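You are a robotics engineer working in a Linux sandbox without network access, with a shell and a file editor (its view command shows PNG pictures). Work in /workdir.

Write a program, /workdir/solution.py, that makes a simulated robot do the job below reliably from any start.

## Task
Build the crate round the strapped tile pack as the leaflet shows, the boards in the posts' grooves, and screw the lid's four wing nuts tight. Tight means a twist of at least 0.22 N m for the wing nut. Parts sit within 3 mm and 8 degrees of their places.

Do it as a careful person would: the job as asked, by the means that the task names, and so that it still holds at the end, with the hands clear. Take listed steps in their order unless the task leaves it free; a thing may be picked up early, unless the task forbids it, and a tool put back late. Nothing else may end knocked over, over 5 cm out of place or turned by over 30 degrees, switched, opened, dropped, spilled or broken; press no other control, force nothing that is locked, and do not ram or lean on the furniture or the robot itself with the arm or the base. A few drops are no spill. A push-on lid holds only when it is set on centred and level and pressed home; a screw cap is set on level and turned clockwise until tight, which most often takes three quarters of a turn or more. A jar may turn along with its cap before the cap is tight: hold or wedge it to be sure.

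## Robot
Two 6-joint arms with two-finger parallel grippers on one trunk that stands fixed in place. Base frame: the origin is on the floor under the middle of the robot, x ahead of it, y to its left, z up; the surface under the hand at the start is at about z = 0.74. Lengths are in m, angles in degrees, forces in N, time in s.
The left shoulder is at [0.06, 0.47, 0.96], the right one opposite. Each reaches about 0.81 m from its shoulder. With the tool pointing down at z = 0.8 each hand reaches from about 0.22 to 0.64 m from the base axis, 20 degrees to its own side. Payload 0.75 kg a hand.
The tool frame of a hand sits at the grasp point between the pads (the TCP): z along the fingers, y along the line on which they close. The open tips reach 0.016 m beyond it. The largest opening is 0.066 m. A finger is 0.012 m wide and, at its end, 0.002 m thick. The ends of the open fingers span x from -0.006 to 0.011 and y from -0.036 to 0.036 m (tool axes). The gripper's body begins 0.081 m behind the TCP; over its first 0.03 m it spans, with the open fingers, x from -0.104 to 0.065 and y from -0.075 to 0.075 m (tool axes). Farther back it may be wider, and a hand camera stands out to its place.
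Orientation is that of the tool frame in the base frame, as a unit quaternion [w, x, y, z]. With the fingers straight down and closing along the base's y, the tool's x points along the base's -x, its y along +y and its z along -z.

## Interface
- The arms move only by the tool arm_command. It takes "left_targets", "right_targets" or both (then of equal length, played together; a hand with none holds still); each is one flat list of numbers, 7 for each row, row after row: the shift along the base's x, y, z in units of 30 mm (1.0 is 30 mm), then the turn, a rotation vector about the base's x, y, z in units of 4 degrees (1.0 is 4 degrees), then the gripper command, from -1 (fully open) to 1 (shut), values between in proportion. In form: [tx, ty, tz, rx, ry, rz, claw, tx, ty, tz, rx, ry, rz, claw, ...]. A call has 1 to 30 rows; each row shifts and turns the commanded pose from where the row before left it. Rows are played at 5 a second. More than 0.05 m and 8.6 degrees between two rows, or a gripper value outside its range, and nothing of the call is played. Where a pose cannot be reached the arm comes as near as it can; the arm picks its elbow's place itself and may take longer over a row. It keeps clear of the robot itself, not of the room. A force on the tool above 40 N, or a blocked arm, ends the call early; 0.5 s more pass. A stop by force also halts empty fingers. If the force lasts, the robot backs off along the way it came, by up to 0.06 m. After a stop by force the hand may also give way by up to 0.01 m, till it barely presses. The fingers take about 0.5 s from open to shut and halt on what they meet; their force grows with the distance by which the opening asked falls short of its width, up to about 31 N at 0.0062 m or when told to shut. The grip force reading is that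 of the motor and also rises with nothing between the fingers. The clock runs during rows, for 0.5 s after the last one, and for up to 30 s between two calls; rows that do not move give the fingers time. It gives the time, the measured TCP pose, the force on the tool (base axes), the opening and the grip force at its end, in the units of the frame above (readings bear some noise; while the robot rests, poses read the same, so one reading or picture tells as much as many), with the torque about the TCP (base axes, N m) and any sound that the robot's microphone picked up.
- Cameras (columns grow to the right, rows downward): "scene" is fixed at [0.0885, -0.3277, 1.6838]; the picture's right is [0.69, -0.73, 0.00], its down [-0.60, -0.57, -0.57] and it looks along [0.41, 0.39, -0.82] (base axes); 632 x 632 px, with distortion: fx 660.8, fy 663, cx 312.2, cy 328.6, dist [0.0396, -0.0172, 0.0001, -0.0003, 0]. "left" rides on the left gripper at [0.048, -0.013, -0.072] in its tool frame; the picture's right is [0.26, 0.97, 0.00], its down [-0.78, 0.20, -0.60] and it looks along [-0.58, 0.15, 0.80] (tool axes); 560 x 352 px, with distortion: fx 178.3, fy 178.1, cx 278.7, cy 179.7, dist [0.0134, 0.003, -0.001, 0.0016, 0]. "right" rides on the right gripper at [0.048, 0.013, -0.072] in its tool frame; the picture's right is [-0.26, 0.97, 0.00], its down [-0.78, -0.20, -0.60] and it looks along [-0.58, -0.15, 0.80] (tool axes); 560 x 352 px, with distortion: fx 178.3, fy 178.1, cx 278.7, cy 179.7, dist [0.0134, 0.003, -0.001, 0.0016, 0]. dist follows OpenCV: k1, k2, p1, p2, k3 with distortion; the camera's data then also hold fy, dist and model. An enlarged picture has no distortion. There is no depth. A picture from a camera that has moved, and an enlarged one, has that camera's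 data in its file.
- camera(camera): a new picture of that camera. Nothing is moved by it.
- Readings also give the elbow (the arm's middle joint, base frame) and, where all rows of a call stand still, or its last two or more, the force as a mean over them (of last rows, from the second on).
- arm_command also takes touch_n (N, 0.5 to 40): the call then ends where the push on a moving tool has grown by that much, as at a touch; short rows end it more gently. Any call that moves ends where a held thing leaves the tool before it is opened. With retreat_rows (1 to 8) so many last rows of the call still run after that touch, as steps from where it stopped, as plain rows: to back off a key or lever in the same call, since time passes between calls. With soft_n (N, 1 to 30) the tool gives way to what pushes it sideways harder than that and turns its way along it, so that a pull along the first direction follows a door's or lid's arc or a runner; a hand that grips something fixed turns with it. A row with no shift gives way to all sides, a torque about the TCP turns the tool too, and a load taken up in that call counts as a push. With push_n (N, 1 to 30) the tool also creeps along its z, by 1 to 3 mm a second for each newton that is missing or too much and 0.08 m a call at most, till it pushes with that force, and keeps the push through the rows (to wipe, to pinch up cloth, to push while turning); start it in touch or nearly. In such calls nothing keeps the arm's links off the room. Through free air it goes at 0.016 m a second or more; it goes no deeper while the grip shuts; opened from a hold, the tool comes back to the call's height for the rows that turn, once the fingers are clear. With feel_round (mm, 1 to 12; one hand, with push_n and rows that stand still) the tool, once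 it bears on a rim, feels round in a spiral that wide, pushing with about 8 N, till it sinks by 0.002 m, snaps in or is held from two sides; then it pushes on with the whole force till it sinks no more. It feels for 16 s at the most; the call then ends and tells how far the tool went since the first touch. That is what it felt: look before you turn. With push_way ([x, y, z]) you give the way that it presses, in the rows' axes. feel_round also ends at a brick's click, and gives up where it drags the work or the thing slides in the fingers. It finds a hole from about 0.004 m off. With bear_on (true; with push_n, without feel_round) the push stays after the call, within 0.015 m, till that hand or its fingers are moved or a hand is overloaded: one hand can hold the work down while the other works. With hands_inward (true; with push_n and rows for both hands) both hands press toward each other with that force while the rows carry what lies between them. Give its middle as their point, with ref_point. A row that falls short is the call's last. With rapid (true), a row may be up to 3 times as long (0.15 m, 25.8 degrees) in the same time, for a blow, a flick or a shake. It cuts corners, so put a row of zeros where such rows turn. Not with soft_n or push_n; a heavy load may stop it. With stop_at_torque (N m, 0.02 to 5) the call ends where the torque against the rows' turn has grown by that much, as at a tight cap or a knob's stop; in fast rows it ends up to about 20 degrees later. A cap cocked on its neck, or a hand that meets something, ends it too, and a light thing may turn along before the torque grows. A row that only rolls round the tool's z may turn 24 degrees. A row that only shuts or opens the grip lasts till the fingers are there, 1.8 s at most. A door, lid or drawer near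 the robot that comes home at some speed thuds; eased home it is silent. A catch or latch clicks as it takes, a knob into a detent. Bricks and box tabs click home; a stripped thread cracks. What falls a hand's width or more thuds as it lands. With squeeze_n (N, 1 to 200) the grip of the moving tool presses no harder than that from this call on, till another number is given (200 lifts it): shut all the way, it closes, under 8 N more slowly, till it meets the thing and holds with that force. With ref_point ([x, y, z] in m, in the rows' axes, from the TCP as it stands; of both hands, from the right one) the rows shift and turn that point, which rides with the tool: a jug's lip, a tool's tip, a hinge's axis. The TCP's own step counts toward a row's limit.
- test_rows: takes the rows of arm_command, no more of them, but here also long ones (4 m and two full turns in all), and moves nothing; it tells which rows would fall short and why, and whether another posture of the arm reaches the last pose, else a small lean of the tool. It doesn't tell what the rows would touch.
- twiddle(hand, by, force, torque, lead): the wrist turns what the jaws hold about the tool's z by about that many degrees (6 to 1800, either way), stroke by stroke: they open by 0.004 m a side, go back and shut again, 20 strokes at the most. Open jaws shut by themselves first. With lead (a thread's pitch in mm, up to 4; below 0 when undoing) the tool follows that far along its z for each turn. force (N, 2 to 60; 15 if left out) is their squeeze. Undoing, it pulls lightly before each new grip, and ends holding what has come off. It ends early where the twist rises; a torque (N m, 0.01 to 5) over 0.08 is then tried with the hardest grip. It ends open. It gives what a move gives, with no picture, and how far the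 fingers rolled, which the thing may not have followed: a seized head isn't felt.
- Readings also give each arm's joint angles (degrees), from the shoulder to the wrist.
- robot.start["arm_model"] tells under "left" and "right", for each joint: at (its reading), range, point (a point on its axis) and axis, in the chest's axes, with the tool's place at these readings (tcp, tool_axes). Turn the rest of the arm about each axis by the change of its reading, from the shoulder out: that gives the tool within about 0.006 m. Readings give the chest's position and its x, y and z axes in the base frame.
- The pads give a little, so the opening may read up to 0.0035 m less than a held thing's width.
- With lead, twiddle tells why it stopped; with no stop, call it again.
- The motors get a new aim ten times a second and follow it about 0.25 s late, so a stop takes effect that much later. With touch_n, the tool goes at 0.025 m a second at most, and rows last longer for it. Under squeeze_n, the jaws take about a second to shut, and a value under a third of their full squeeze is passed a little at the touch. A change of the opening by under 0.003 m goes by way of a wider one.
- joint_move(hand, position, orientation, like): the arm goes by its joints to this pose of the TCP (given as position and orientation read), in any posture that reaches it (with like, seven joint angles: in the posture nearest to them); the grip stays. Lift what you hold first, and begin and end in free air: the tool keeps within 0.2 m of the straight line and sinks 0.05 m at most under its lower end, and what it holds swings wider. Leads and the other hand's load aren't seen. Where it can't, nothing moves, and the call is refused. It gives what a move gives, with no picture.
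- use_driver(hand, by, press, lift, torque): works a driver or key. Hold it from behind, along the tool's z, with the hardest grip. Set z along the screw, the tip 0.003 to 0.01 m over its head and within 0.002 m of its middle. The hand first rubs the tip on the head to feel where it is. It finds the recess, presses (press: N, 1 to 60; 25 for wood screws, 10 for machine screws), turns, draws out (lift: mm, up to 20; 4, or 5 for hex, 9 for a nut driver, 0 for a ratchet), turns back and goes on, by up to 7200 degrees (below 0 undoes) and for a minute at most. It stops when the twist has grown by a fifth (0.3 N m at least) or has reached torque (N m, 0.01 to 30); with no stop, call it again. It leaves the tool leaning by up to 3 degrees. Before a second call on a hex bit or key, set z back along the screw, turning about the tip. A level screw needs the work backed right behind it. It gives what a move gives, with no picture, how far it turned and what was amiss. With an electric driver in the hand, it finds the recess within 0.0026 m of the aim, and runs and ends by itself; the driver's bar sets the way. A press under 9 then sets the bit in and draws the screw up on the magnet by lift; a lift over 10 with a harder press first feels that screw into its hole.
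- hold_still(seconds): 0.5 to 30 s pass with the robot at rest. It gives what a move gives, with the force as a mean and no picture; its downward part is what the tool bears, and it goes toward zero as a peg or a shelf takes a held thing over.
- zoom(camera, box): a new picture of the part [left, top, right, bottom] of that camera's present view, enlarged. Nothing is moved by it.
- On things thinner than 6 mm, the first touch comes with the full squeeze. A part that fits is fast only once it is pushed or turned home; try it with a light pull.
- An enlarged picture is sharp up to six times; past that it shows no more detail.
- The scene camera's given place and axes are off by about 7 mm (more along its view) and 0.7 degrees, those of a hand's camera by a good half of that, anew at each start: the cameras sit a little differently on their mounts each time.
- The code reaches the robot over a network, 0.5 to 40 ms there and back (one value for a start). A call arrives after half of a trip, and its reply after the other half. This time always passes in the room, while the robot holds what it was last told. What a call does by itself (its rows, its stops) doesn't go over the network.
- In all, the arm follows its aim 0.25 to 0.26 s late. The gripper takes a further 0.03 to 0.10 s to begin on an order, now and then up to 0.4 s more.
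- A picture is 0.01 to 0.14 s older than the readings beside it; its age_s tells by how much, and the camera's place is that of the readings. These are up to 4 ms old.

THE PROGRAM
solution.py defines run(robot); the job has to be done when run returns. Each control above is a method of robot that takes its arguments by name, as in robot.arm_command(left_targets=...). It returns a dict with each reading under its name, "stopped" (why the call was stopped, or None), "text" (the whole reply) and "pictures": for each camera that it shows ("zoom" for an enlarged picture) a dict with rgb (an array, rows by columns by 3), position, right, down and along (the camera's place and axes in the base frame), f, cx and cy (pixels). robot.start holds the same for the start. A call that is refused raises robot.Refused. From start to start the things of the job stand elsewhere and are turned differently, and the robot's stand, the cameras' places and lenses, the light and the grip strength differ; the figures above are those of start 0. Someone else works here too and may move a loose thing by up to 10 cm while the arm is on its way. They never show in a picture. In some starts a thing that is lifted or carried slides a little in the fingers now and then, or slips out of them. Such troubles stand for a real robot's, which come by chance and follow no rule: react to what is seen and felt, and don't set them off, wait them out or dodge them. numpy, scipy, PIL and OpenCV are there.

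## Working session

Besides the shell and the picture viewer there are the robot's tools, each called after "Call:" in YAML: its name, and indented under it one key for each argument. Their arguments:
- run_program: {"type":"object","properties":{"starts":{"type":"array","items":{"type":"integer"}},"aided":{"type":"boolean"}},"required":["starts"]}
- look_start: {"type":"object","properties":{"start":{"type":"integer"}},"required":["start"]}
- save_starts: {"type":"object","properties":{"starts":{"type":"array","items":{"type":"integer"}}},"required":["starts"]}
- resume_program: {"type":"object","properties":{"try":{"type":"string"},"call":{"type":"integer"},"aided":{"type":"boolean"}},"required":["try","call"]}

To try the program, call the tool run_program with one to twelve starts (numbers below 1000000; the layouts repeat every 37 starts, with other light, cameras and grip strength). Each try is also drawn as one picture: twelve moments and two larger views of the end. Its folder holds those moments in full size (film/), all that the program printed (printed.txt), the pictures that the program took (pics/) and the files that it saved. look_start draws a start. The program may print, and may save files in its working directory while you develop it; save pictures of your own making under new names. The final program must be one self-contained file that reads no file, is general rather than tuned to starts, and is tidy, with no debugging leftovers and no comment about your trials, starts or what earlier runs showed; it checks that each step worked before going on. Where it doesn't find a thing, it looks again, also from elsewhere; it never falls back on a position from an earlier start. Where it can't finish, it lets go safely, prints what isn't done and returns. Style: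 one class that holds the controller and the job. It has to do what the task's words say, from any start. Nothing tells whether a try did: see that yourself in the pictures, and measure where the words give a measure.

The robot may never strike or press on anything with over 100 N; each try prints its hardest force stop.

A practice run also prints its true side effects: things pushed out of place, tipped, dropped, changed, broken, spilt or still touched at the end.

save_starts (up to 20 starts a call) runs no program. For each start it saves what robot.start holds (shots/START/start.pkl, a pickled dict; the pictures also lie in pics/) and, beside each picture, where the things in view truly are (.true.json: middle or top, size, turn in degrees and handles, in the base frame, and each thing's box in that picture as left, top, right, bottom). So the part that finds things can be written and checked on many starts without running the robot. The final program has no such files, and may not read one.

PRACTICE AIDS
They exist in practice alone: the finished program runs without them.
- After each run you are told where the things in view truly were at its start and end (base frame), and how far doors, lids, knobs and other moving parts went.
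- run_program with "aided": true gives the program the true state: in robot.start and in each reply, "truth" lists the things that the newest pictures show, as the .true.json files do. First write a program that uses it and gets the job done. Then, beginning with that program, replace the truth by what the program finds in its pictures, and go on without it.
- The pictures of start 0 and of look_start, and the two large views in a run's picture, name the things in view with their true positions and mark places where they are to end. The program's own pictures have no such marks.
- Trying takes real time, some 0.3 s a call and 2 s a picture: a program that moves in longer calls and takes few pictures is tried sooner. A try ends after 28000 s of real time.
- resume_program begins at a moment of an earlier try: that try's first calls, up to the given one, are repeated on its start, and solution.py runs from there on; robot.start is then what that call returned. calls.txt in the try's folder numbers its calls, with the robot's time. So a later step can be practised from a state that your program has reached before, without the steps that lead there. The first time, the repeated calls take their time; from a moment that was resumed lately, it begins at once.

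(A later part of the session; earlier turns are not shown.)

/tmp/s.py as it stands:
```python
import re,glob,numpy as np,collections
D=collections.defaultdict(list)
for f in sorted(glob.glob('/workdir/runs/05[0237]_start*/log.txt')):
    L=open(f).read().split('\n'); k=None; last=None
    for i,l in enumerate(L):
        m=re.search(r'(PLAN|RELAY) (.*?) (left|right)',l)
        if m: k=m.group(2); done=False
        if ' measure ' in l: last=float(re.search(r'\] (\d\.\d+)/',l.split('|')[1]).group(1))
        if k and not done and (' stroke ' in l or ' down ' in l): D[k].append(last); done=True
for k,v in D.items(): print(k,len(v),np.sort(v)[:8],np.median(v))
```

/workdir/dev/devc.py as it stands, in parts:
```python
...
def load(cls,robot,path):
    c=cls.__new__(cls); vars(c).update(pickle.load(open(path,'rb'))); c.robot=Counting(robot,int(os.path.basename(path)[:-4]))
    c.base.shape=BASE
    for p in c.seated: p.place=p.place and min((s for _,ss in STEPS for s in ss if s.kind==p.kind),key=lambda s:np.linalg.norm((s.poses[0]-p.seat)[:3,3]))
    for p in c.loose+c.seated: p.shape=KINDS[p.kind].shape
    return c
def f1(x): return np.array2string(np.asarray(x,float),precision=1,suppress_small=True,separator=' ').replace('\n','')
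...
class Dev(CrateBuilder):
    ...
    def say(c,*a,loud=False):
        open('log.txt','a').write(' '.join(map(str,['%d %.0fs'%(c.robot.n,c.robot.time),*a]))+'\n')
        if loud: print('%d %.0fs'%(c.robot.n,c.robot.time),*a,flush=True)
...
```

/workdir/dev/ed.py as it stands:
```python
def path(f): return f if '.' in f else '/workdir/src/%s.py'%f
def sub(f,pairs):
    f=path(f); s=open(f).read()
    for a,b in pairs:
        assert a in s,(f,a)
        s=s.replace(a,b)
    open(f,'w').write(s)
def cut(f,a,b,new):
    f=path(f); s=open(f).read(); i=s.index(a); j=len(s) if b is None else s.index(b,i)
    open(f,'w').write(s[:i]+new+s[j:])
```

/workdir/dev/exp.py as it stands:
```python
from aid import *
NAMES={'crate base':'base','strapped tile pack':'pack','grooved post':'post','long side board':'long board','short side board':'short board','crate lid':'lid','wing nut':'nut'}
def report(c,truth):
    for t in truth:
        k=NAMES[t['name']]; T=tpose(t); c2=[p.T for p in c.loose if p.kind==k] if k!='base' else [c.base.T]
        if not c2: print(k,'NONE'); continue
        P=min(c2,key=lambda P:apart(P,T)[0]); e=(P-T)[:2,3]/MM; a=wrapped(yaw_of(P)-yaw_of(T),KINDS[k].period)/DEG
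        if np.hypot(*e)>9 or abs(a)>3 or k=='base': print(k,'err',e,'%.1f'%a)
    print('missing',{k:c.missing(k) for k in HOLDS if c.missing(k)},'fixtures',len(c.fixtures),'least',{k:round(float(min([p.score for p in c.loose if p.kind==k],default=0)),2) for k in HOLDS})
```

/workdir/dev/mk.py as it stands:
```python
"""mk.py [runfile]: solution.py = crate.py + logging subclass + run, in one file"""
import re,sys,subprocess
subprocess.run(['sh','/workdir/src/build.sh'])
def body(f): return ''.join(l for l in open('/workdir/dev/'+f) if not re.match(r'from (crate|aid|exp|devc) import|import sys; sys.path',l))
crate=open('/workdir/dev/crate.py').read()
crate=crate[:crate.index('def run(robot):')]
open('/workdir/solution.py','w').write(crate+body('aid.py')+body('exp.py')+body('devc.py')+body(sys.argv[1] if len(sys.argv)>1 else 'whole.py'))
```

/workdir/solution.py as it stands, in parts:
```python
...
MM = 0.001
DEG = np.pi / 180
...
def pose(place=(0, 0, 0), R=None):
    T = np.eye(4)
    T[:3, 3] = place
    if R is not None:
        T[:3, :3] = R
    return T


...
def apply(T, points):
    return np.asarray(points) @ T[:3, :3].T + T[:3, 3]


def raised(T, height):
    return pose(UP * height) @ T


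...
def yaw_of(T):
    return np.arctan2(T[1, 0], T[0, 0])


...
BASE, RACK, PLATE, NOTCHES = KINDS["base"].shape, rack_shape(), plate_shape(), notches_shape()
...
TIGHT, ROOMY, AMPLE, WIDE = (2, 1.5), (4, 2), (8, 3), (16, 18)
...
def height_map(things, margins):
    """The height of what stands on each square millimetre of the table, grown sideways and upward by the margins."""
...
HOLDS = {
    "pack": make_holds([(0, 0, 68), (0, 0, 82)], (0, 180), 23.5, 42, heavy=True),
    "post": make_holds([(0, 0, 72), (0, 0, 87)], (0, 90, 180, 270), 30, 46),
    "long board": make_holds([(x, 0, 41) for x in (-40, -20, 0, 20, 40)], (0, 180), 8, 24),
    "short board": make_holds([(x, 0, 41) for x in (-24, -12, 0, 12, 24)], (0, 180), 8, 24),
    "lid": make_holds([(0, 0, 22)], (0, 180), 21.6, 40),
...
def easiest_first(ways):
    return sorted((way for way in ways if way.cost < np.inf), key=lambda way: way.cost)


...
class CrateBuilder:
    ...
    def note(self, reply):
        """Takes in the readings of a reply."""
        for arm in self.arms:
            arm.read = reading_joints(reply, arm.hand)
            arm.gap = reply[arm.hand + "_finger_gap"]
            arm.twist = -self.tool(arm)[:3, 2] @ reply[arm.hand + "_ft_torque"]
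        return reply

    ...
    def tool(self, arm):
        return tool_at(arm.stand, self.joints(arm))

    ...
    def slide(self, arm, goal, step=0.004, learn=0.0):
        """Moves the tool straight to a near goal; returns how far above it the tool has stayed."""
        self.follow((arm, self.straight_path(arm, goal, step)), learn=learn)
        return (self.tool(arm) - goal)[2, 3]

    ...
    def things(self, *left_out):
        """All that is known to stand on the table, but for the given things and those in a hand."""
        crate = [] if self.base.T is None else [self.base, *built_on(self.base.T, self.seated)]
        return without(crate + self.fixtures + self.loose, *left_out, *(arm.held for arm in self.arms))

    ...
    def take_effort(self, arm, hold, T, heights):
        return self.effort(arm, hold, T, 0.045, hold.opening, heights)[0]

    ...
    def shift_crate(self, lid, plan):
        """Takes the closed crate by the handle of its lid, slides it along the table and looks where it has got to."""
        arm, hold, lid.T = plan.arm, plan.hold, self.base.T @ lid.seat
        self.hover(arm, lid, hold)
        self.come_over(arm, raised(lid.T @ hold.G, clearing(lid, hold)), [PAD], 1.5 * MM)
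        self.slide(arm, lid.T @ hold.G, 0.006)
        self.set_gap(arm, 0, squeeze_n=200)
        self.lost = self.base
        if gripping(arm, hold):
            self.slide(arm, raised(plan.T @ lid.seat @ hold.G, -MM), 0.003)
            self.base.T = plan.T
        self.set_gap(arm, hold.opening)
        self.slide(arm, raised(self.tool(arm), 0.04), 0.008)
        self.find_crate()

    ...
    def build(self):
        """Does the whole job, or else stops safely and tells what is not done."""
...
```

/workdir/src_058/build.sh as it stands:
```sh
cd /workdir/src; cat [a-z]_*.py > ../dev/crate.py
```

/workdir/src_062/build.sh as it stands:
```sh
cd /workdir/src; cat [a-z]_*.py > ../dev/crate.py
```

View /workdir/runs/064_start309/film.png

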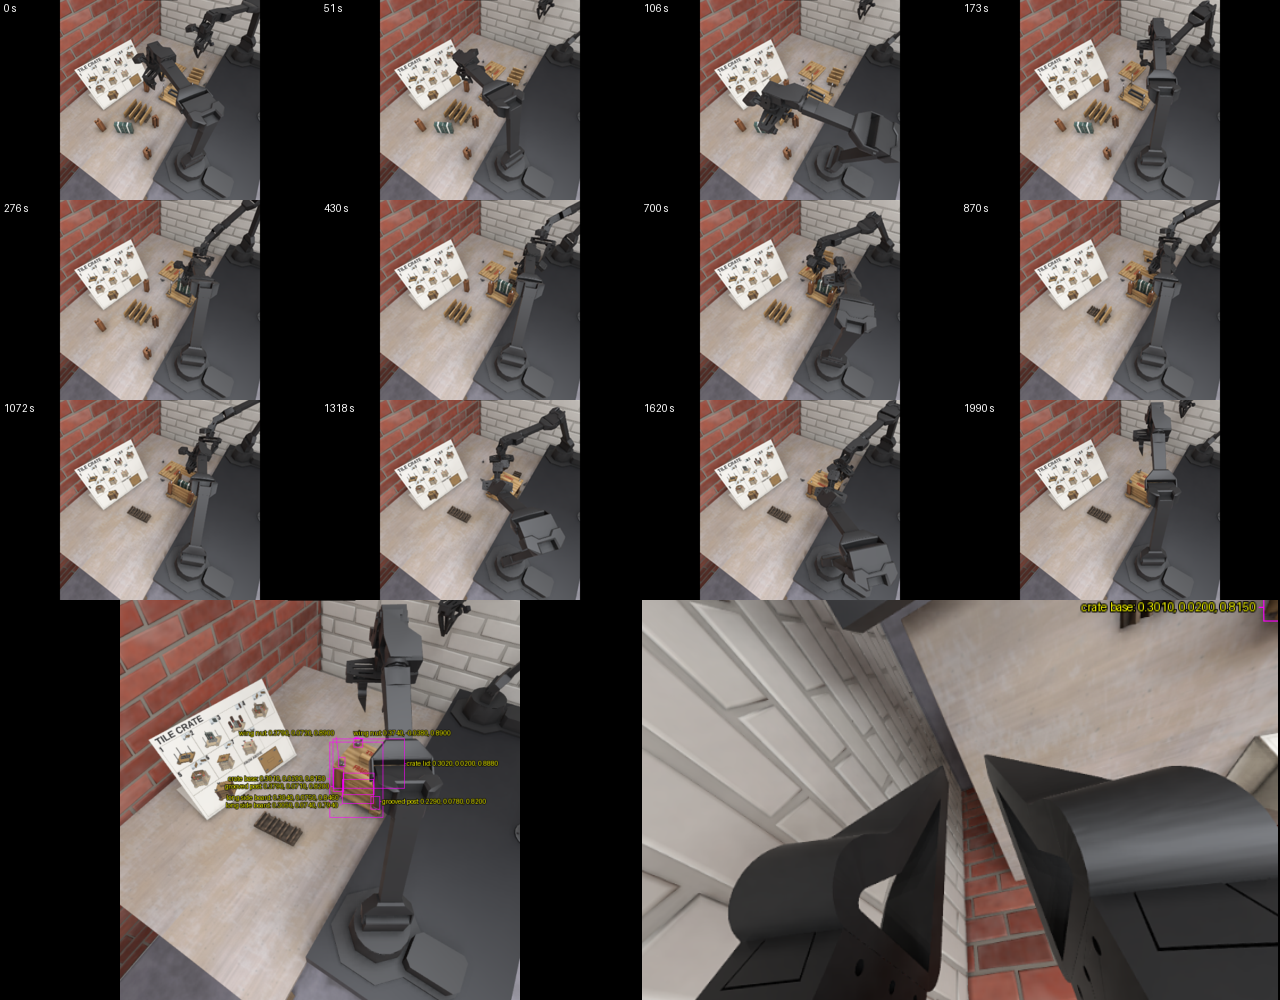

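```bash
cd /workdir/dev; python3 - <<'E'
from ed import *
sub('h_job',[("""            self.slide(arm, raised(plan.T @ lid.seat @ hold.G, -MM), 0.003)
            self.base.T = plan.T
""","""            goal = raised(plan.T @ lid.seat @ hold.G, -MM)
            self.slide(arm, goal, 0.003)
            self.slide(arm, pose([*np.clip((goal - self.tool(arm))[:2, 3], -0.02, 0.02), 0]) @ goal, 0.003)
            self.slide(arm, self.tool(arm))
            self.base.T = plan.T
"""),('''slides it along the table and looks where it has got to."""''','''slides it along the table and looks where it has got to.

        The soft arm falls short under the load, so a second stroke aims beyond the goal by that much.
        """''')])
E
cat > t_shift.py <<'E'
import sys; sys.path.insert(0,'/workdir/dev')
from devc import *
class Test(Dev):
    def prepare(s): pass
    find_leaflet=survey=find_front=bring_base=prepare
    def find_crate(c):
        Dev.find_crate(c); c.say('crate at',f1([*c.base.T[:2,3]/MM,yaw_of(c.base.T)/DEG]),[(t['centre'],t['yaw'],t['tilt']) for t in c.robot.truth or [] if t['name'] in('crate base','crate lid')],loud=True)
def run(robot):
    c=load(Test,robot,'/workdir/dev/1380.pkl'); c.note(robot.start)
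    c.find_crate(); c.build()
    lid=[p for p in c.seated if p.kind=='lid'][0]; T=pose([0.172-apply(c.base.T,BASE.corners)[:,0].min(),0,0])@c.base.T; H=height_map(c.things(),TIGHT)
    c.shift_crate(lid,easiest_first(Record(arm=a,hold=h,T=T,cost=c.take_effort(a,h,c.base.T@lid.seat,H)) for a in c.arms for h in HOLDS['lid'])[0])
    c.build()
E
python3 mk.py t_shift.py; sed -n '/def shift_crate/,/def free_crate/p' /workdir/solution.py; tail -16 /workdir/solution.py; grep -n "^def load" -A10 /workdir/solution.py
```

```text
    def shift_crate(self, lid, plan):
        """Takes the closed crate by the handle of its lid, slides it along the table and looks where it has got to.

        The soft arm falls short under the load, so a second stroke aims beyond the goal by that much.
        """
        arm, hold, lid.T = plan.arm, plan.hold, self.base.T @ lid.seat
        self.hover(arm, lid, hold)
        self.come_over(arm, raised(lid.T @ hold.G, clearing(lid, hold)), [PAD], 1.5 * MM)
        self.slide(arm, lid.T @ hold.G, 0.006)
        self.set_gap(arm, 0, squeeze_n=200)
        self.lost = self.base
        if gripping(arm, hold):
            goal = raised(plan.T @ lid.seat @ hold.G, -MM)
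            self.slide(arm, goal, 0.003)
            self.slide(arm, pose([*np.clip((goal - self.tool(arm))[:2, 3], -0.02, 0.02), 0]) @ goal, 0.003)
            self.slide(arm, self.tool(arm))
            self.base.T = plan.T
        self.set_gap(arm, hold.opening)
        self.slide(arm, raised(self.tool(arm), 0.04), 0.008)
        self.find_crate()

    def free_crate(self):
            import traceback; c.say('TROUBLE',a[0],[f.name for f in traceback.extract_tb(a[0].__traceback__)][1:],loud=True)
        else: c.say(tag,*a)
def begin(robot,cls=Dev):
    if robot.start['time']>0: return load(cls,robot,open('/workdir/dev/resume.txt').read().strip())
    return cls(Counting(robot))
class Test(Dev):
    def prepare(s): pass
    find_leaflet=survey=find_front=bring_base=prepare
    def find_crate(c):
        Dev.find_crate(c); c.say('crate at',f1([*c.base.T[:2,3]/MM,yaw_of(c.base.T)/DEG]),[(t['centre'],t['yaw'],t['tilt']) for t in c.robot.truth or [] if t['name'] in('crate base','crate lid')],loud=True)
def run(robot):
    c=load(Test,robot,'/workdir/dev/1380.pkl'); c.note(robot.start)
    c.find_crate(); c.build()
    lid=[p for p in c.seated if p.kind=='lid'][0]; T=pose([0.172-apply(c.base.T,BASE.corners)[:,0].min(),0,0])@c.base.T; H=height_map(c.things(),TIGHT)
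    c.shift_crate(lid,easiest_first(Record(arm=a,hold=h,T=T,cost=c.take_effort(a,h,c.base.T@lid.seat,H)) for a in c.arms for h in HOLDS['lid'])[0])
    c.build()
2397:def load(cls,robot,path):
2398-    c=cls.__new__(cls); vars(c).update(pickle.load(open(path,'rb'))); c.robot=Counting(robot,int(os.path.basename(path)[:-4]))
2399-    c.base.shape=BASE
2400-    for p in c.seated: p.place=p.place and min((s for _,ss in STEPS for s in ss if s.kind==p.kind),key=lambda s:np.linalg.norm((s.poses[0]-p.seat)[:3,3]))
2401-    for p in c.loose+c.seated: p.shape=KINDS[p.kind].shape
2402-    return c
2403-def f1(x): return np.array2string(np.asarray(x,float),precision=1,suppress_small=True,separator=' ').replace('\n','')
2404-def pc(A,B):
2405-    x=pose_change(inverse(A)@B); return f1(x[:3]/MM)+f1(x[3:]/DEG)
2406-class Dev(CrateBuilder):
2407-    pics=True; keep=False
```

Call:
resume_program:
  try: "062_start309"
  call: 1380
  aided: true

```text
start 309: the program crashed; ended at 2059 s after 53 calls; force stops 0; side effects: cr nut3 is still touched; picture: runs/065_start309/film.png
truly, at the start (base frame, m): crate base middle [0.329, 0.063, 0.815], turned -2.0 degrees; strapped tile pack middle [0.473, 0.458, 0.79], turned 27.0 degrees; grooved post middle [0.271, 0.513, 0.792], turned 171.0 degrees; grooved post middle [0.544, 0.116, 0.792], turned -75.0 degrees; grooved post middle [0.604, 0.518, 0.792], turned -11.0 degrees; grooved post middle [0.337, 0.328, 0.792], turned 61.0 degrees; long side board middle [0.416, 0.316, 0.774], turned -89.0 degrees; long side board middle [0.456, 0.317, 0.774], turned -89.0 degrees; long side board middle [0.496, 0.318, 0.774], turned -89.0 degrees; long side board middle [0.536, 0.319, 0.774], turned -89.0 degrees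; short side board middle [0.291, -0.231, 0.774], turned 4.0 degrees; short side board middle [0.288, -0.191, 0.774], turned 4.0 degrees; short side board middle [0.285, -0.151, 0.774], turned 4.0 degrees; short side board middle [0.283, -0.111, 0.774], turned 4.0 degrees; crate lid middle [0.482, -0.165, 0.756], turned -95.0 degrees; wing nut middle [0.602, -0.218, 0.75], turned -70.0 degrees
truly, at the end (base frame, m): crate base middle [0.312, 0.027, 0.815], turned -2.0 degrees; grooved post middle [0.24, 0.086, 0.82], turned -92.0 degrees; grooved post middle [0.386, -0.031, 0.82], turned 87.0 degrees; grooved post middle [0.39, 0.079, 0.82], turned 178.0 degrees; grooved post middle [0.236, -0.024, 0.82], turned 3.0 degrees; long side board middle [0.311, -0.027, 0.846], turned 177.0 degrees; long side board middle [0.314, 0.082, 0.846], turned 177.0 degrees; long side board middle [0.311, -0.027, 0.794], turned 177.0 degrees; long side board middle [0.316, 0.082, 0.794], turned 178.0 degrees; crate lid middle [0.313, 0.027, 0.888], turned -3.0 degrees; wing nut middle [0.235, -0.025, 0.89], turned 109.0 degrees; wing nut middle [0.385, -0.031, 0.89], turned 69.0 degrees; wing nut middle [0.389, 0.079, 0.89], turned 143.0 degrees; wing nut middle [0.236, 0.082, 0.919], turned -33.0 degrees; board holder middle [0.287, -0.171, 0.751], turned 4.0 degrees; board holder middle [0.473, 0.317, 0.751], turned -88.0 degrees
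1383 1968s crate at [298.7  14.   -1.8] [([0.298, 0.015, 0.815], -2.0, 0), ([0.299, 0.015, 0.888], -2.0, 0)]
1383 1968s SHIFT [298.7  14.   -1.8] ('[312.8  28.1]', 'left', 0, '0.0')
1395 1991s crate at [313.1  26.   -2. ] [([0.312, 0.027, 0.815], -2.0, 0), ([0.313, 0.027, 0.888], -3.0, 0)]
Traceback (most recent call last):
  File "solution.py", line 2470, in run
    c.find_crate(); c.build()
                    ~~~~~~~^^
  File "solution.py", line 2326, in build
    self.persist(lambda: self.fill_seat(self.free_seats(seats)), self.recover)
    ~~~~~~~~~~~~^^^^^^^^^^^^^^^^^^^^^^^^^^^^^^^^^^^^^^^^^^^^^^^^^^^^^^^^^^^^^^
  File "solution.py", line 2301, in persist
    return step()
  File "solution.py", line 2326, in <lambda>
    self.persist(lambda: self.fill_seat(self.free_seats(seats)), self.recover)
                         ~~~~~~~~~~~~~~^^^^^^^^^^^^^^^^^^^^^^^^
  File "solution.py", line 2257, in fill_seat
    goal = self.enter(plan.put)
  File "solution.py", line 1898, in enter
    errors, goal = self.errors_at_mouth(put, lean)
                   ~~~~~~~~~~~~~~~~~~~~^^^^^^^^^^^
  File "solution.py", line 1882, in errors_at_mouth
    fit, goal = self.measure(put, put.arm.held)
                ~~~~~~~~~~~~^^^^^^^^^^^^^^^^^^^
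  File "solution.py", line 1856, in measure
    if sides[0].score < 0.65 * near[0].score if nut else max(rough.score, base.score) < 0.25:
                               ^^^^^^^^^^^^^
AttributeError: 'types.SimpleNamespace' object has no attribute 'score'
```

```bash
cd /workdir; sed -n 1822,1880p solution.py; cat /tmp/mk309.py; tail -30 runs/065_start309/log.txt | cut -c1-200
```

```text
    def neighbours(self, kind, S):
        """The seated parts whose play matters for a seat: the two posts beside a board, or the lid under a nut."""
        return [part for part in self.seated
                if part.kind == "lid" or ("board" in kind and part.kind == "post" and np.hypot(*(part.seat - S)[:2, 3]) < 0.08)]

    def measure(self, put, part, spread=None):
        """Fits the crate and a part to both hands' pictures. The part is held, or else within the spread of its seat.

        Returns the part's fit and the pose of its seat; that of a board is taken from the grooves of the posts.
        """
        arm, S, near, start = put.arm, put.S, without(self.neighbours(part.kind, put.S), part), levelled(self.base.T)
        views = [self.check_grip(arm) if arm.held else self.snap(arm, apply(start @ S, part.shape.corners), 0.015, 3)]
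        thing = self.load(arm) if arm.held else Record(shape=part.shape, T=start @ part.seat, spread=spread)
        opening = apply(start @ raised(S, put.seat.mouth - S[2, 3]), part.shape.corners * [1, 1, 0])
        whole, own = apply(start, BASE.corners), np.vstack([apply(thing.T, part.shape.corners), opening])
        views += [self.snap(arm.other, whole, 0.01, 6, CAMERA_DOUBT), self.snap(arm.other, own, 0.012, 6, CAMERA_DOUBT)]
        if part.kind == "lid":
            tips = sorted(apply(start, BASE.rods[:, [0, 1, 3]]), key=lambda tip: np.linalg.norm(tip - views[1].camera[:3, 3]))
            views += [self.snap(arm.other, [tip], 0.03, 6, CAMERA_DOUBT) for tip in tips[:2]]
        else:
            views.append(self.snap(arm, whole, 0.0, 3))
        nut = part.kind == "nut"
        frame = [] if nut else [other for other in without(self.seated, *near, part) if other.kind == "post"]
        rest, others = without(self.seated, part, *near, *frame), self.fixtures + without(self.loose, part)
        rough = best_fit(views, joined(built_on(pose(), near)) if nut else self.crate_shape(frame + near), round_about(start, 4 * MM)[::2],
                         spread_of(4, 1 + nut, 0.3, 2), (5, 2.5, 1), [thing, *others, *built_on(start, rest)], 0.44)
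        if nut:
            anchor = Record(shape=rod_end_shape(*S[:2, 3] / MM), T=rough.T, spread=spread_of(0.8, 0.25, 0.02, 0.02))
        else:
            anchor = Record(shape=self.crate_shape(frame), T=levelled(rough.T @ pose(UP * put.seat.mouth)), spread=spread_of(3, 1, 0.3, 2))
        thing.T = thing.T if arm.held else anchor.T @ part.seat
        things = [anchor, thing, *built_on(anchor.T, near)]
        base, fit, *sides = fit_together(views, things, others + built_on(anchor.T, rest))
        self.trace("measure", [base, fit, *sides], things, others + built_on(anchor.T, rest), views, arm)
        if sides[0].score < 0.65 * near[0].score if nut else max(rough.score, base.score) < 0.25:
            self.lose(self.base, "the crate is not where it was")
        self.base.T, goal = levelled(base.T @ pose(UP * put.seat.mouth)), base.T @ S
        if len(sides) == 2:
            along = goal[:3, 0]
            first, second = sorted(sides, key=lambda side: side.T[:3, 3] @ along)
            ends = [apply(inverse(goal) @ side.T, np.r_[0.011 * np.round(side.T[:3, :2].T @ along * way), 0.104])
                    for side, way in ((first, 1), (second, -1))]
            x, y, _ = ends[1] - ends[0]
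            goal = goal @ pose(np.mean(ends, axis=0) * [1, 1, 0], turn_z(np.arctan2(y, x)))
        return fit, goal

    def jiggle(self, arm, T, radius, twist, descent=0.0):
        """Presses the held part down to the pose T while it circles and twists a little, to find its way in."""
        shares = np.arange(1, 41) / 40
        circling = [T @ pose(radius * min(0.3 + share, 1) * turn_z(10 * np.pi * share)[:, 0] + UP * descent * max(1 - 1.25 * share, 0),
                             turn_z(twist * np.sin(7 * np.pi * share))) for share in shares]
        self.follow((arm, [joints_for(arm.stand, P @ inverse(arm.grip)) for P in [*circling, T]]), learn=0)

    def approach(self, put):
        """Brings the held part high over its seat, where the other hand watches it."""
        T = self.base.T @ put.S @ inverse(put.arm.grip)
        self.attend(put, raised(T, put.seat.mouth - put.S[2, 3] + put.seat.hover), raised(T, put.short))

    def errors_at_mouth(self, put, lean):
import sys; sys.path.insert(0,'/tmp'); from t309 import *
import json
from PIL import Image
s=state(0.22,-0.093,57)
class F: Refused=ValueError; start=pickle.load(open('/workdir/shots/309/start.pkl','rb'))
c=Dev(Counting(F())); c.base.T=on_table(0.329,0.063,-2*DEG); c.pics=False
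fs=sorted(glob.glob('/workdir/runs/062_start309/pics/*_zoom.json'),key=lambda f:int(f.split('/')[-1].split('_')[0]))[1:]
n={'left':0,'right':0}
for f in fs:
    d=json.load(open(f))
    if d['position'][2]>1.4: break
    d['rgb']=np.array(Image.open(f[:-4]+'png').convert('RGB')); arm=c.arms[int(d['position'][1]<0)]
    arm.read=joints_for(pose(SHOULDER[arm.hand]),picture_pose(d)@inverse(arm.stated_mount))
    c.snap=lambda *a:make_view(d,c.camera(arm),c.screens())
    if c.sight_base(arm,0.05 if n[arm.hand]<2 else 0.02): n[arm.hand]+=1; e=c.calibrate()
del c.snap; print(n,f1(e),f1(c.base.T[:3,3]/MM))
c.base.T,c.seated,c.loose,c.front=s.base.T,s.seated,s.loose,s.front
c.fixtures=s.fixtures+[Record(shape=KINDS['leaflet'].shape,T=on_table(0.654,0.209,-12*DEG))]
pickle.dump({k:v for k,v in vars(c).items() if k not in('robot','pics')},open('/workdir/dev/1380.pkl','wb'))
t=time.time(); lid=[p for p in c.seated if p.kind=='lid'][0]; print(PLATE.high,c.crate_faults(c.base.T)); p=c.shifting_plan(lid); print(p and (f1(p.T[:2,3]/MM),p.arm.hand,p.hold.tilt,p.cost),time.time()-t)
1383 1968s refit base [ 0.7 -1.   0.5][-0.2  0.2  0.2] 0.45/0.30/1198
1383 1968s crate at [298.7  14.   -1.8] [([0.298, 0.015, 0.815], -2.0, 0), ([0.299, 0.015, 0.888], -2.0, 0)]
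1383 1968s SHIFT [298.7  14.   -1.8] ('[312.8  28.1]', 'left', 0, '0.0')
1385 1976s   over [[-0.6  0.9 -3.4]] [ 0.1 -0.1 -0.3]
1386 1977s   over [[1.1 0.4 0.2]] [-0.2  0.2  0.4]
1395 1991s refit base [ 0.3 -2.1  0.8][-0.2  0.1 -0.1] 0.46/0.29/1185
1395 1991s crate at [313.1  26.   -2. ] [([0.312, 0.027, 0.815], -2.0, 0), ([0.313, 0.027, 0.888], -3.0, 0)]
1395 1991s RELAY nut right tilt -40 [220. -93.] [247.1  28.3] cost 7.7
1398 2000s refit nut [ 0.9 -2.9  1.2][ 0.5 -0.   0.2] 0.51/0.29/136
1399 2002s   over [[-0.9 -0.2 -2.2]] [-0.1  0.1  0.1]
1400 2002s refit nut [0.2 0.  0.4][ 0.4 -0.  -0. ] 0.50/0.28/140
1401 2004s grasp [ 0.  -1.3  0.9]
1402 2005s shut 36.7
1404 2007s grip right [0.3 0.4 0.8][ 2.6 -0.   0. ] 0.62/0.36/116
1408 2022s grip right [ 0.3 -0.  -0.3][ 0.  0. -0.] 0.58/0.36/116
1410 2025s   over [[ 0.4  0.7 -3.5]] [0.1 0.1 0. ]
1411 2027s   over [[0.2 0.1 0.5]] [-0.3 -0.  -0.2]
1415 2031s refit nut [-0.5  0.3  1.4][-0.1 -0.  -0.7] 0.51/0.44/135
1415 2031s PLAN nut left tilt 0 [-75.  55. 140.] from [247.5  29.5] short 0 cost 0.7
1420 2042s refit nut [-0.3  0.9  0.5][ 0.2 -0.2  1. ] 0.48/0.45/143
1421 2044s   over [[ 1.4 -1.  -3.2]] [0.4 0.1 0. ]
1422 2046s   over [[-0.2  0.8 -0.3]] [-0.4 -0.1 -0. ]
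1423 2046s refit nut [-0.1  0.   0.2][ 0.3 -0.2  0. ] 0.50/0.43/143
1424 2048s grasp [ 0.4 -1.1 -0.9]
1425 2049s shut 36.9
1427 2051s grip left [ 0.5  0.9 -1.2][ 0.6 -0.   0. ] 0.44/0.31/125
1430 2058s grip left [ 0.5  0.2 -0.2][ 0.6 -0.   0. ] 0.52/0.39/115
1433 2058s measure [-0.6 -0.1  0. ][-0.  0. -0.] 0.39/78 | [ 0.7 -0.6  1. ][-0.4 -0.1  0.1] 0.47/470 | [ 0.1  0.  -0. ][0.1 0.  0. ] 0.56/698 cam [0. 0. 0.][0. 0. 0.]
```

```bash
cd /workdir/dev; grep -n "\.score = \|score=" /workdir/src/g_handle.py /workdir/src/h_job.py /workdir/src/f_look.py | cut -c1-200; sed -i "s|    c.find_crate(); c.build()|    for p in c.seated: p.score=0.55\n    c.find_crate(); c.build()|" t_shift.py; python3 mk.py t_shift.py; tail -8 /workdir/solution.py
```

```text
/workdir/src/g_handle.py:516:        top, part.score = part.shape.high * UP, fit.score
        Dev.find_crate(c); c.say('crate at',f1([*c.base.T[:2,3]/MM,yaw_of(c.base.T)/DEG]),[(t['centre'],t['yaw'],t['tilt']) for t in c.robot.truth or [] if t['name'] in('crate base','crate lid')],loud=True)
def run(robot):
    c=load(Test,robot,'/workdir/dev/1380.pkl'); c.note(robot.start)
    for p in c.seated: p.score=0.55
    c.find_crate(); c.build()
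    lid=[p for p in c.seated if p.kind=='lid'][0]; T=pose([0.172-apply(c.base.T,BASE.corners)[:,0].min(),0,0])@c.base.T; H=height_map(c.things(),TIGHT)
    c.shift_crate(lid,easiest_first(Record(arm=a,hold=h,T=T,cost=c.take_effort(a,h,c.base.T@lid.seat,H)) for a in c.arms for h in HOLDS['lid'])[0])
    c.build()
```

Call:
resume_program:
  try: "062_start309"
  call: 1380
  aided: true

```text
start 309: the program ran to its end; ended at 2306 s after 206 calls; force stops 0; side effects: none; picture: runs/066_start309/film.png
truly, at the start (base frame, m): crate base middle [0.329, 0.063, 0.815], turned -2.0 degrees; strapped tile pack middle [0.473, 0.458, 0.79], turned 27.0 degrees; grooved post middle [0.271, 0.513, 0.792], turned 171.0 degrees; grooved post middle [0.544, 0.116, 0.792], turned -75.0 degrees; grooved post middle [0.604, 0.518, 0.792], turned -11.0 degrees; grooved post middle [0.337, 0.328, 0.792], turned 61.0 degrees; long side board middle [0.416, 0.316, 0.774], turned -89.0 degrees; long side board middle [0.456, 0.317, 0.774], turned -89.0 degrees; long side board middle [0.496, 0.318, 0.774], turned -89.0 degrees; long side board middle [0.536, 0.319, 0.774], turned -89.0 degrees; short side board middle [0.291, -0.231, 0.774], turned 4.0 degrees; short side board middle [0.288, -0.191, 0.774], turned 4.0 degrees; short side board middle [0.285, -0.151, 0.774], turned 4.0 degrees; short side board middle [0.283, -0.111, 0.774], turned 4.0 degrees; crate lid middle [0.482, -0.165, 0.756], turned -95.0 degrees; wing nut middle [0.602, -0.218, 0.75], turned -70.0 degrees
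truly, at the end (base frame, m): crate base middle [0.297, 0.025, 0.815], turned -1.0 degrees; grooved post middle [0.224, 0.082, 0.82], turned -91.0 degrees; grooved post middle [0.374, 0.078, 0.82], turned 179.0 degrees; grooved post middle [0.222, -0.028, 0.82], turned 4.0 degrees; long side board middle [0.298, 0.08, 0.846], turned 179.0 degrees; long side board middle [0.3, 0.08, 0.794], turned 179.0 degrees; short side board middle [0.222, 0.027, 0.794], turned 88.0 degrees; crate lid middle [0.298, 0.025, 0.888], turned -2.0 degrees; wing nut middle [0.221, -0.028, 0.89], turned 110.0 degrees; wing nut middle [0.371, -0.031, 0.89], turned 70.0 degrees; wing nut middle [0.373, 0.079, 0.89], turned 144.0 degrees; wing nut middle [0.223, 0.081, 0.89], turned -54.0 degrees; board holder middle [0.473, 0.317, 0.751], turned -88.0 degrees
1383 1968s crate at [299.   14.1  -1.8] [([0.298, 0.015, 0.815], -2.0, 0), ([0.299, 0.015, 0.888], -2.0, 0)]
1383 1968s SHIFT [299.   14.1  -1.8] ('[313.1  28.3]', 'left', 0, '0.0')
1395 1991s crate at [312.8  27.9  -2.2] [([0.312, 0.029, 0.815], -2.0, 0), ([0.313, 0.029, 0.888], -3.0, 0)]
The crate is built. The wing nuts took twists of 0.30, 0.30, 0.30, 0.38 N m.
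1572 2275s crate at [279.5  28.1  -1. ] [([0.278, 0.03, 0.815], -1.0, 0), ([0.279, 0.03, 0.888], -2.0, 0)]
1572 2275s SHIFT [279.5  28.1  -1. ] ('[299.5  28.1]', 'left', 0, '0.0')
1585 2299s crate at [297.9  24.4  -0.8] [([0.297, 0.025, 0.815], -1.0, 0), ([0.298, 0.025, 0.888], -2.0, 0)]
The crate is built. The wing nuts took twists of 0.30, 0.30, 0.30, 0.38 N m.
```

```bash
cd /workdir/dev; python3 final.py; cd /workdir; diff final_062.py solution.py; grep -n "trace\|pickle\|open(\|/workdir\|truth" solution.py; python3 -m pyflakes solution.py 2>&1 | head; python3 -c "import solution; print('ok')"; cp solution.py final_067.py; cp -r src src_067; ls runs | grep -o "start3[0-9][0-9]$" | sort -u | tr '\n' ' '; ls shots | awk '$1>=300' | tr '\n' ' '
```

```text
2313 lines; longest 139
1477,1479c1477,1479
<     def ways_to_seat(self, seats):
<         """The arms and holds in which a part can be brought into one of the seats, the easiest first."""
<         heights, ways = height_map(self.things(), TIGHT), []
---
>     def ways_to_seat(self, seats, B):
>         """The arms and holds in which a part can be brought into one of the seats of the base at B, the easiest first."""
>         heights, ways = height_map([Record(shape=BASE, T=B), *built_on(B, self.seated), *self.fixtures, *self.loose], TIGHT), []
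1482c1482
<                 T = self.base.T @ S
---
>                 T = B @ S
2143a2144,2197
>     def crate_faults(self, T, spare=0.0, tightest=2):
>         """Whether the crate at T is against the robot, hangs far over the table's edge, or hems in a nut on the table."""
>         crate, nearest = [Record(shape=BASE, T=T), *built_on(T, self.seated)], apply(T, BASE.corners)[:, 0].min()
>         return nearest < max(PLATE.high[0], self.front - 0.035) + spare or any(
>             self.tightness(nut, crate + self.fixtures) > max(tightest, self.tightness(nut, self.fixtures)) for nut in self.on_the_table())
> 
>     def on_the_table(self):
>         return [part for part in self.loose if part.T[2, 3] < TABLE + 0.05]
> 
>     def shifting_plan(self, lid):
>         """A near pose of the crate that is without faults, and an arm and a hold on the lid to slide it there; or None."""
>         start, ground = self.base.T, np.pad(footprint(BASE), ((0, 0), (0, 1)))
>         room, heights = room_map(self.fixtures[1:] + self.on_the_table(), 0), height_map(self.things(), TIGHT)
>         for tightest, distance, heading in itertools.product((0, 2), (0.02, 0.035, 0.05, 0.07), np.arange(16) * np.pi / 8):
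>             path = [pose(step * turn_z(heading)[:, 0]) @ start for step in np.linspace(0, distance, 6)]
>             rooms = [looked_up(room, apply(T, ground)).min() for T in path]
>             if (min(rooms[1:]) >= min(rooms[0], 3 * MM) and rooms[-1] > 3 * MM and not self.crate_faults(path[-1], 0.015, tightest)
>                     and all(self.ways_to_seat([seat], path[-1]) for seat in self.free_seats(STEPS[-1][1]))):
>                 ways = easiest_first(Record(arm=arm, hold=hold, T=path[-1], cost=self.take_effort(arm, hold, start @ lid.seat, heights))
>                                      for arm, hold in itertools.product(self.arms, HOLDS["lid"])
>                                      if self.reach(arm, raised(path[-1] @ lid.seat @ hold.G, 0.045)) is not None)
>                 if ways:
>                     return ways[0]
>         return None
> 
>     def shift_crate(self, lid, plan):
>         """Takes the closed crate by the handle of its lid, slides it along the table and looks where it has got to.
> 
>         The soft arm falls short under the load, so a second stroke aims beyond the goal by that much.
>         """
>         arm, hold, lid.T = plan.arm, plan.hold, self.base.T @ lid.seat
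>         self.hover(arm, lid, hold)
>         self.come_over(arm, raised(lid.T @ hold.G, clearing(lid, hold)), [PAD], 1.5 * MM)
>         self.slide(arm, lid.T @ hold.G, 0.006)
>         self.set_gap(arm, 0, squeeze_n=200)
>         self.lost = self.base
>         if gripping(arm, hold):
>             goal = raised(plan.T @ lid.seat @ hold.G, -MM)
>             self.slide(arm, goal, 0.003)
>             self.slide(arm, pose([*np.clip((goal - self.tool(arm))[:2, 3], -0.02, 0.02), 0]) @ goal, 0.003)
>             self.slide(arm, self.tool(arm))
>             self.base.T = plan.T
>         self.set_gap(arm, hold.opening)
>         self.slide(arm, raised(self.tool(arm), 0.04), 0.008)
>         self.find_crate()
> 
>     def free_crate(self):
>         """Slides the closed crate a little where it stands badly."""
>         for lid in [part for part in self.seated if part.kind == "lid"] * 3:
>             plan = self.crate_faults(self.base.T) and self.shifting_plan(lid)
>             if not plan:
>                 return
>             self.shift_crate(lid, plan)
> 
2167c2221
<             puts = self.ways_to_seat(seats)
---
>             puts = self.ways_to_seat(seats, self.base.T)
2204c2258
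<         """Empties the hands, looks for what is lost and stands up what has fallen over."""
---
>         """Empties the hands, looks for what is lost, stands up what has fallen over and frees a crate that stands badly."""
2209a2264
>         self.free_crate()
2240a2296
>             self.persist(self.stand_clear, self.recover)
2244c2300,2301
<             print("Not done: %s, because %s." % (", ".join(name for name, seats in STEPS if self.free_seats(seats)), error))
---
>             left = ", ".join(name for name, seats in STEPS if self.free_seats(seats))
>             print("Not done: %s, because %s." % (left or "setting the crate clear of the robot", error))
35:    return v if np.linalg.norm(v) < 1e-3 and np.trace(R) > 0 else cv2.Rodrigues(R)[0].ravel()
python3.13: No module named pyflakes
ok
start301 start302 start303 start304 start305 start306 start307 start308 start309 start310 start311 309 
```

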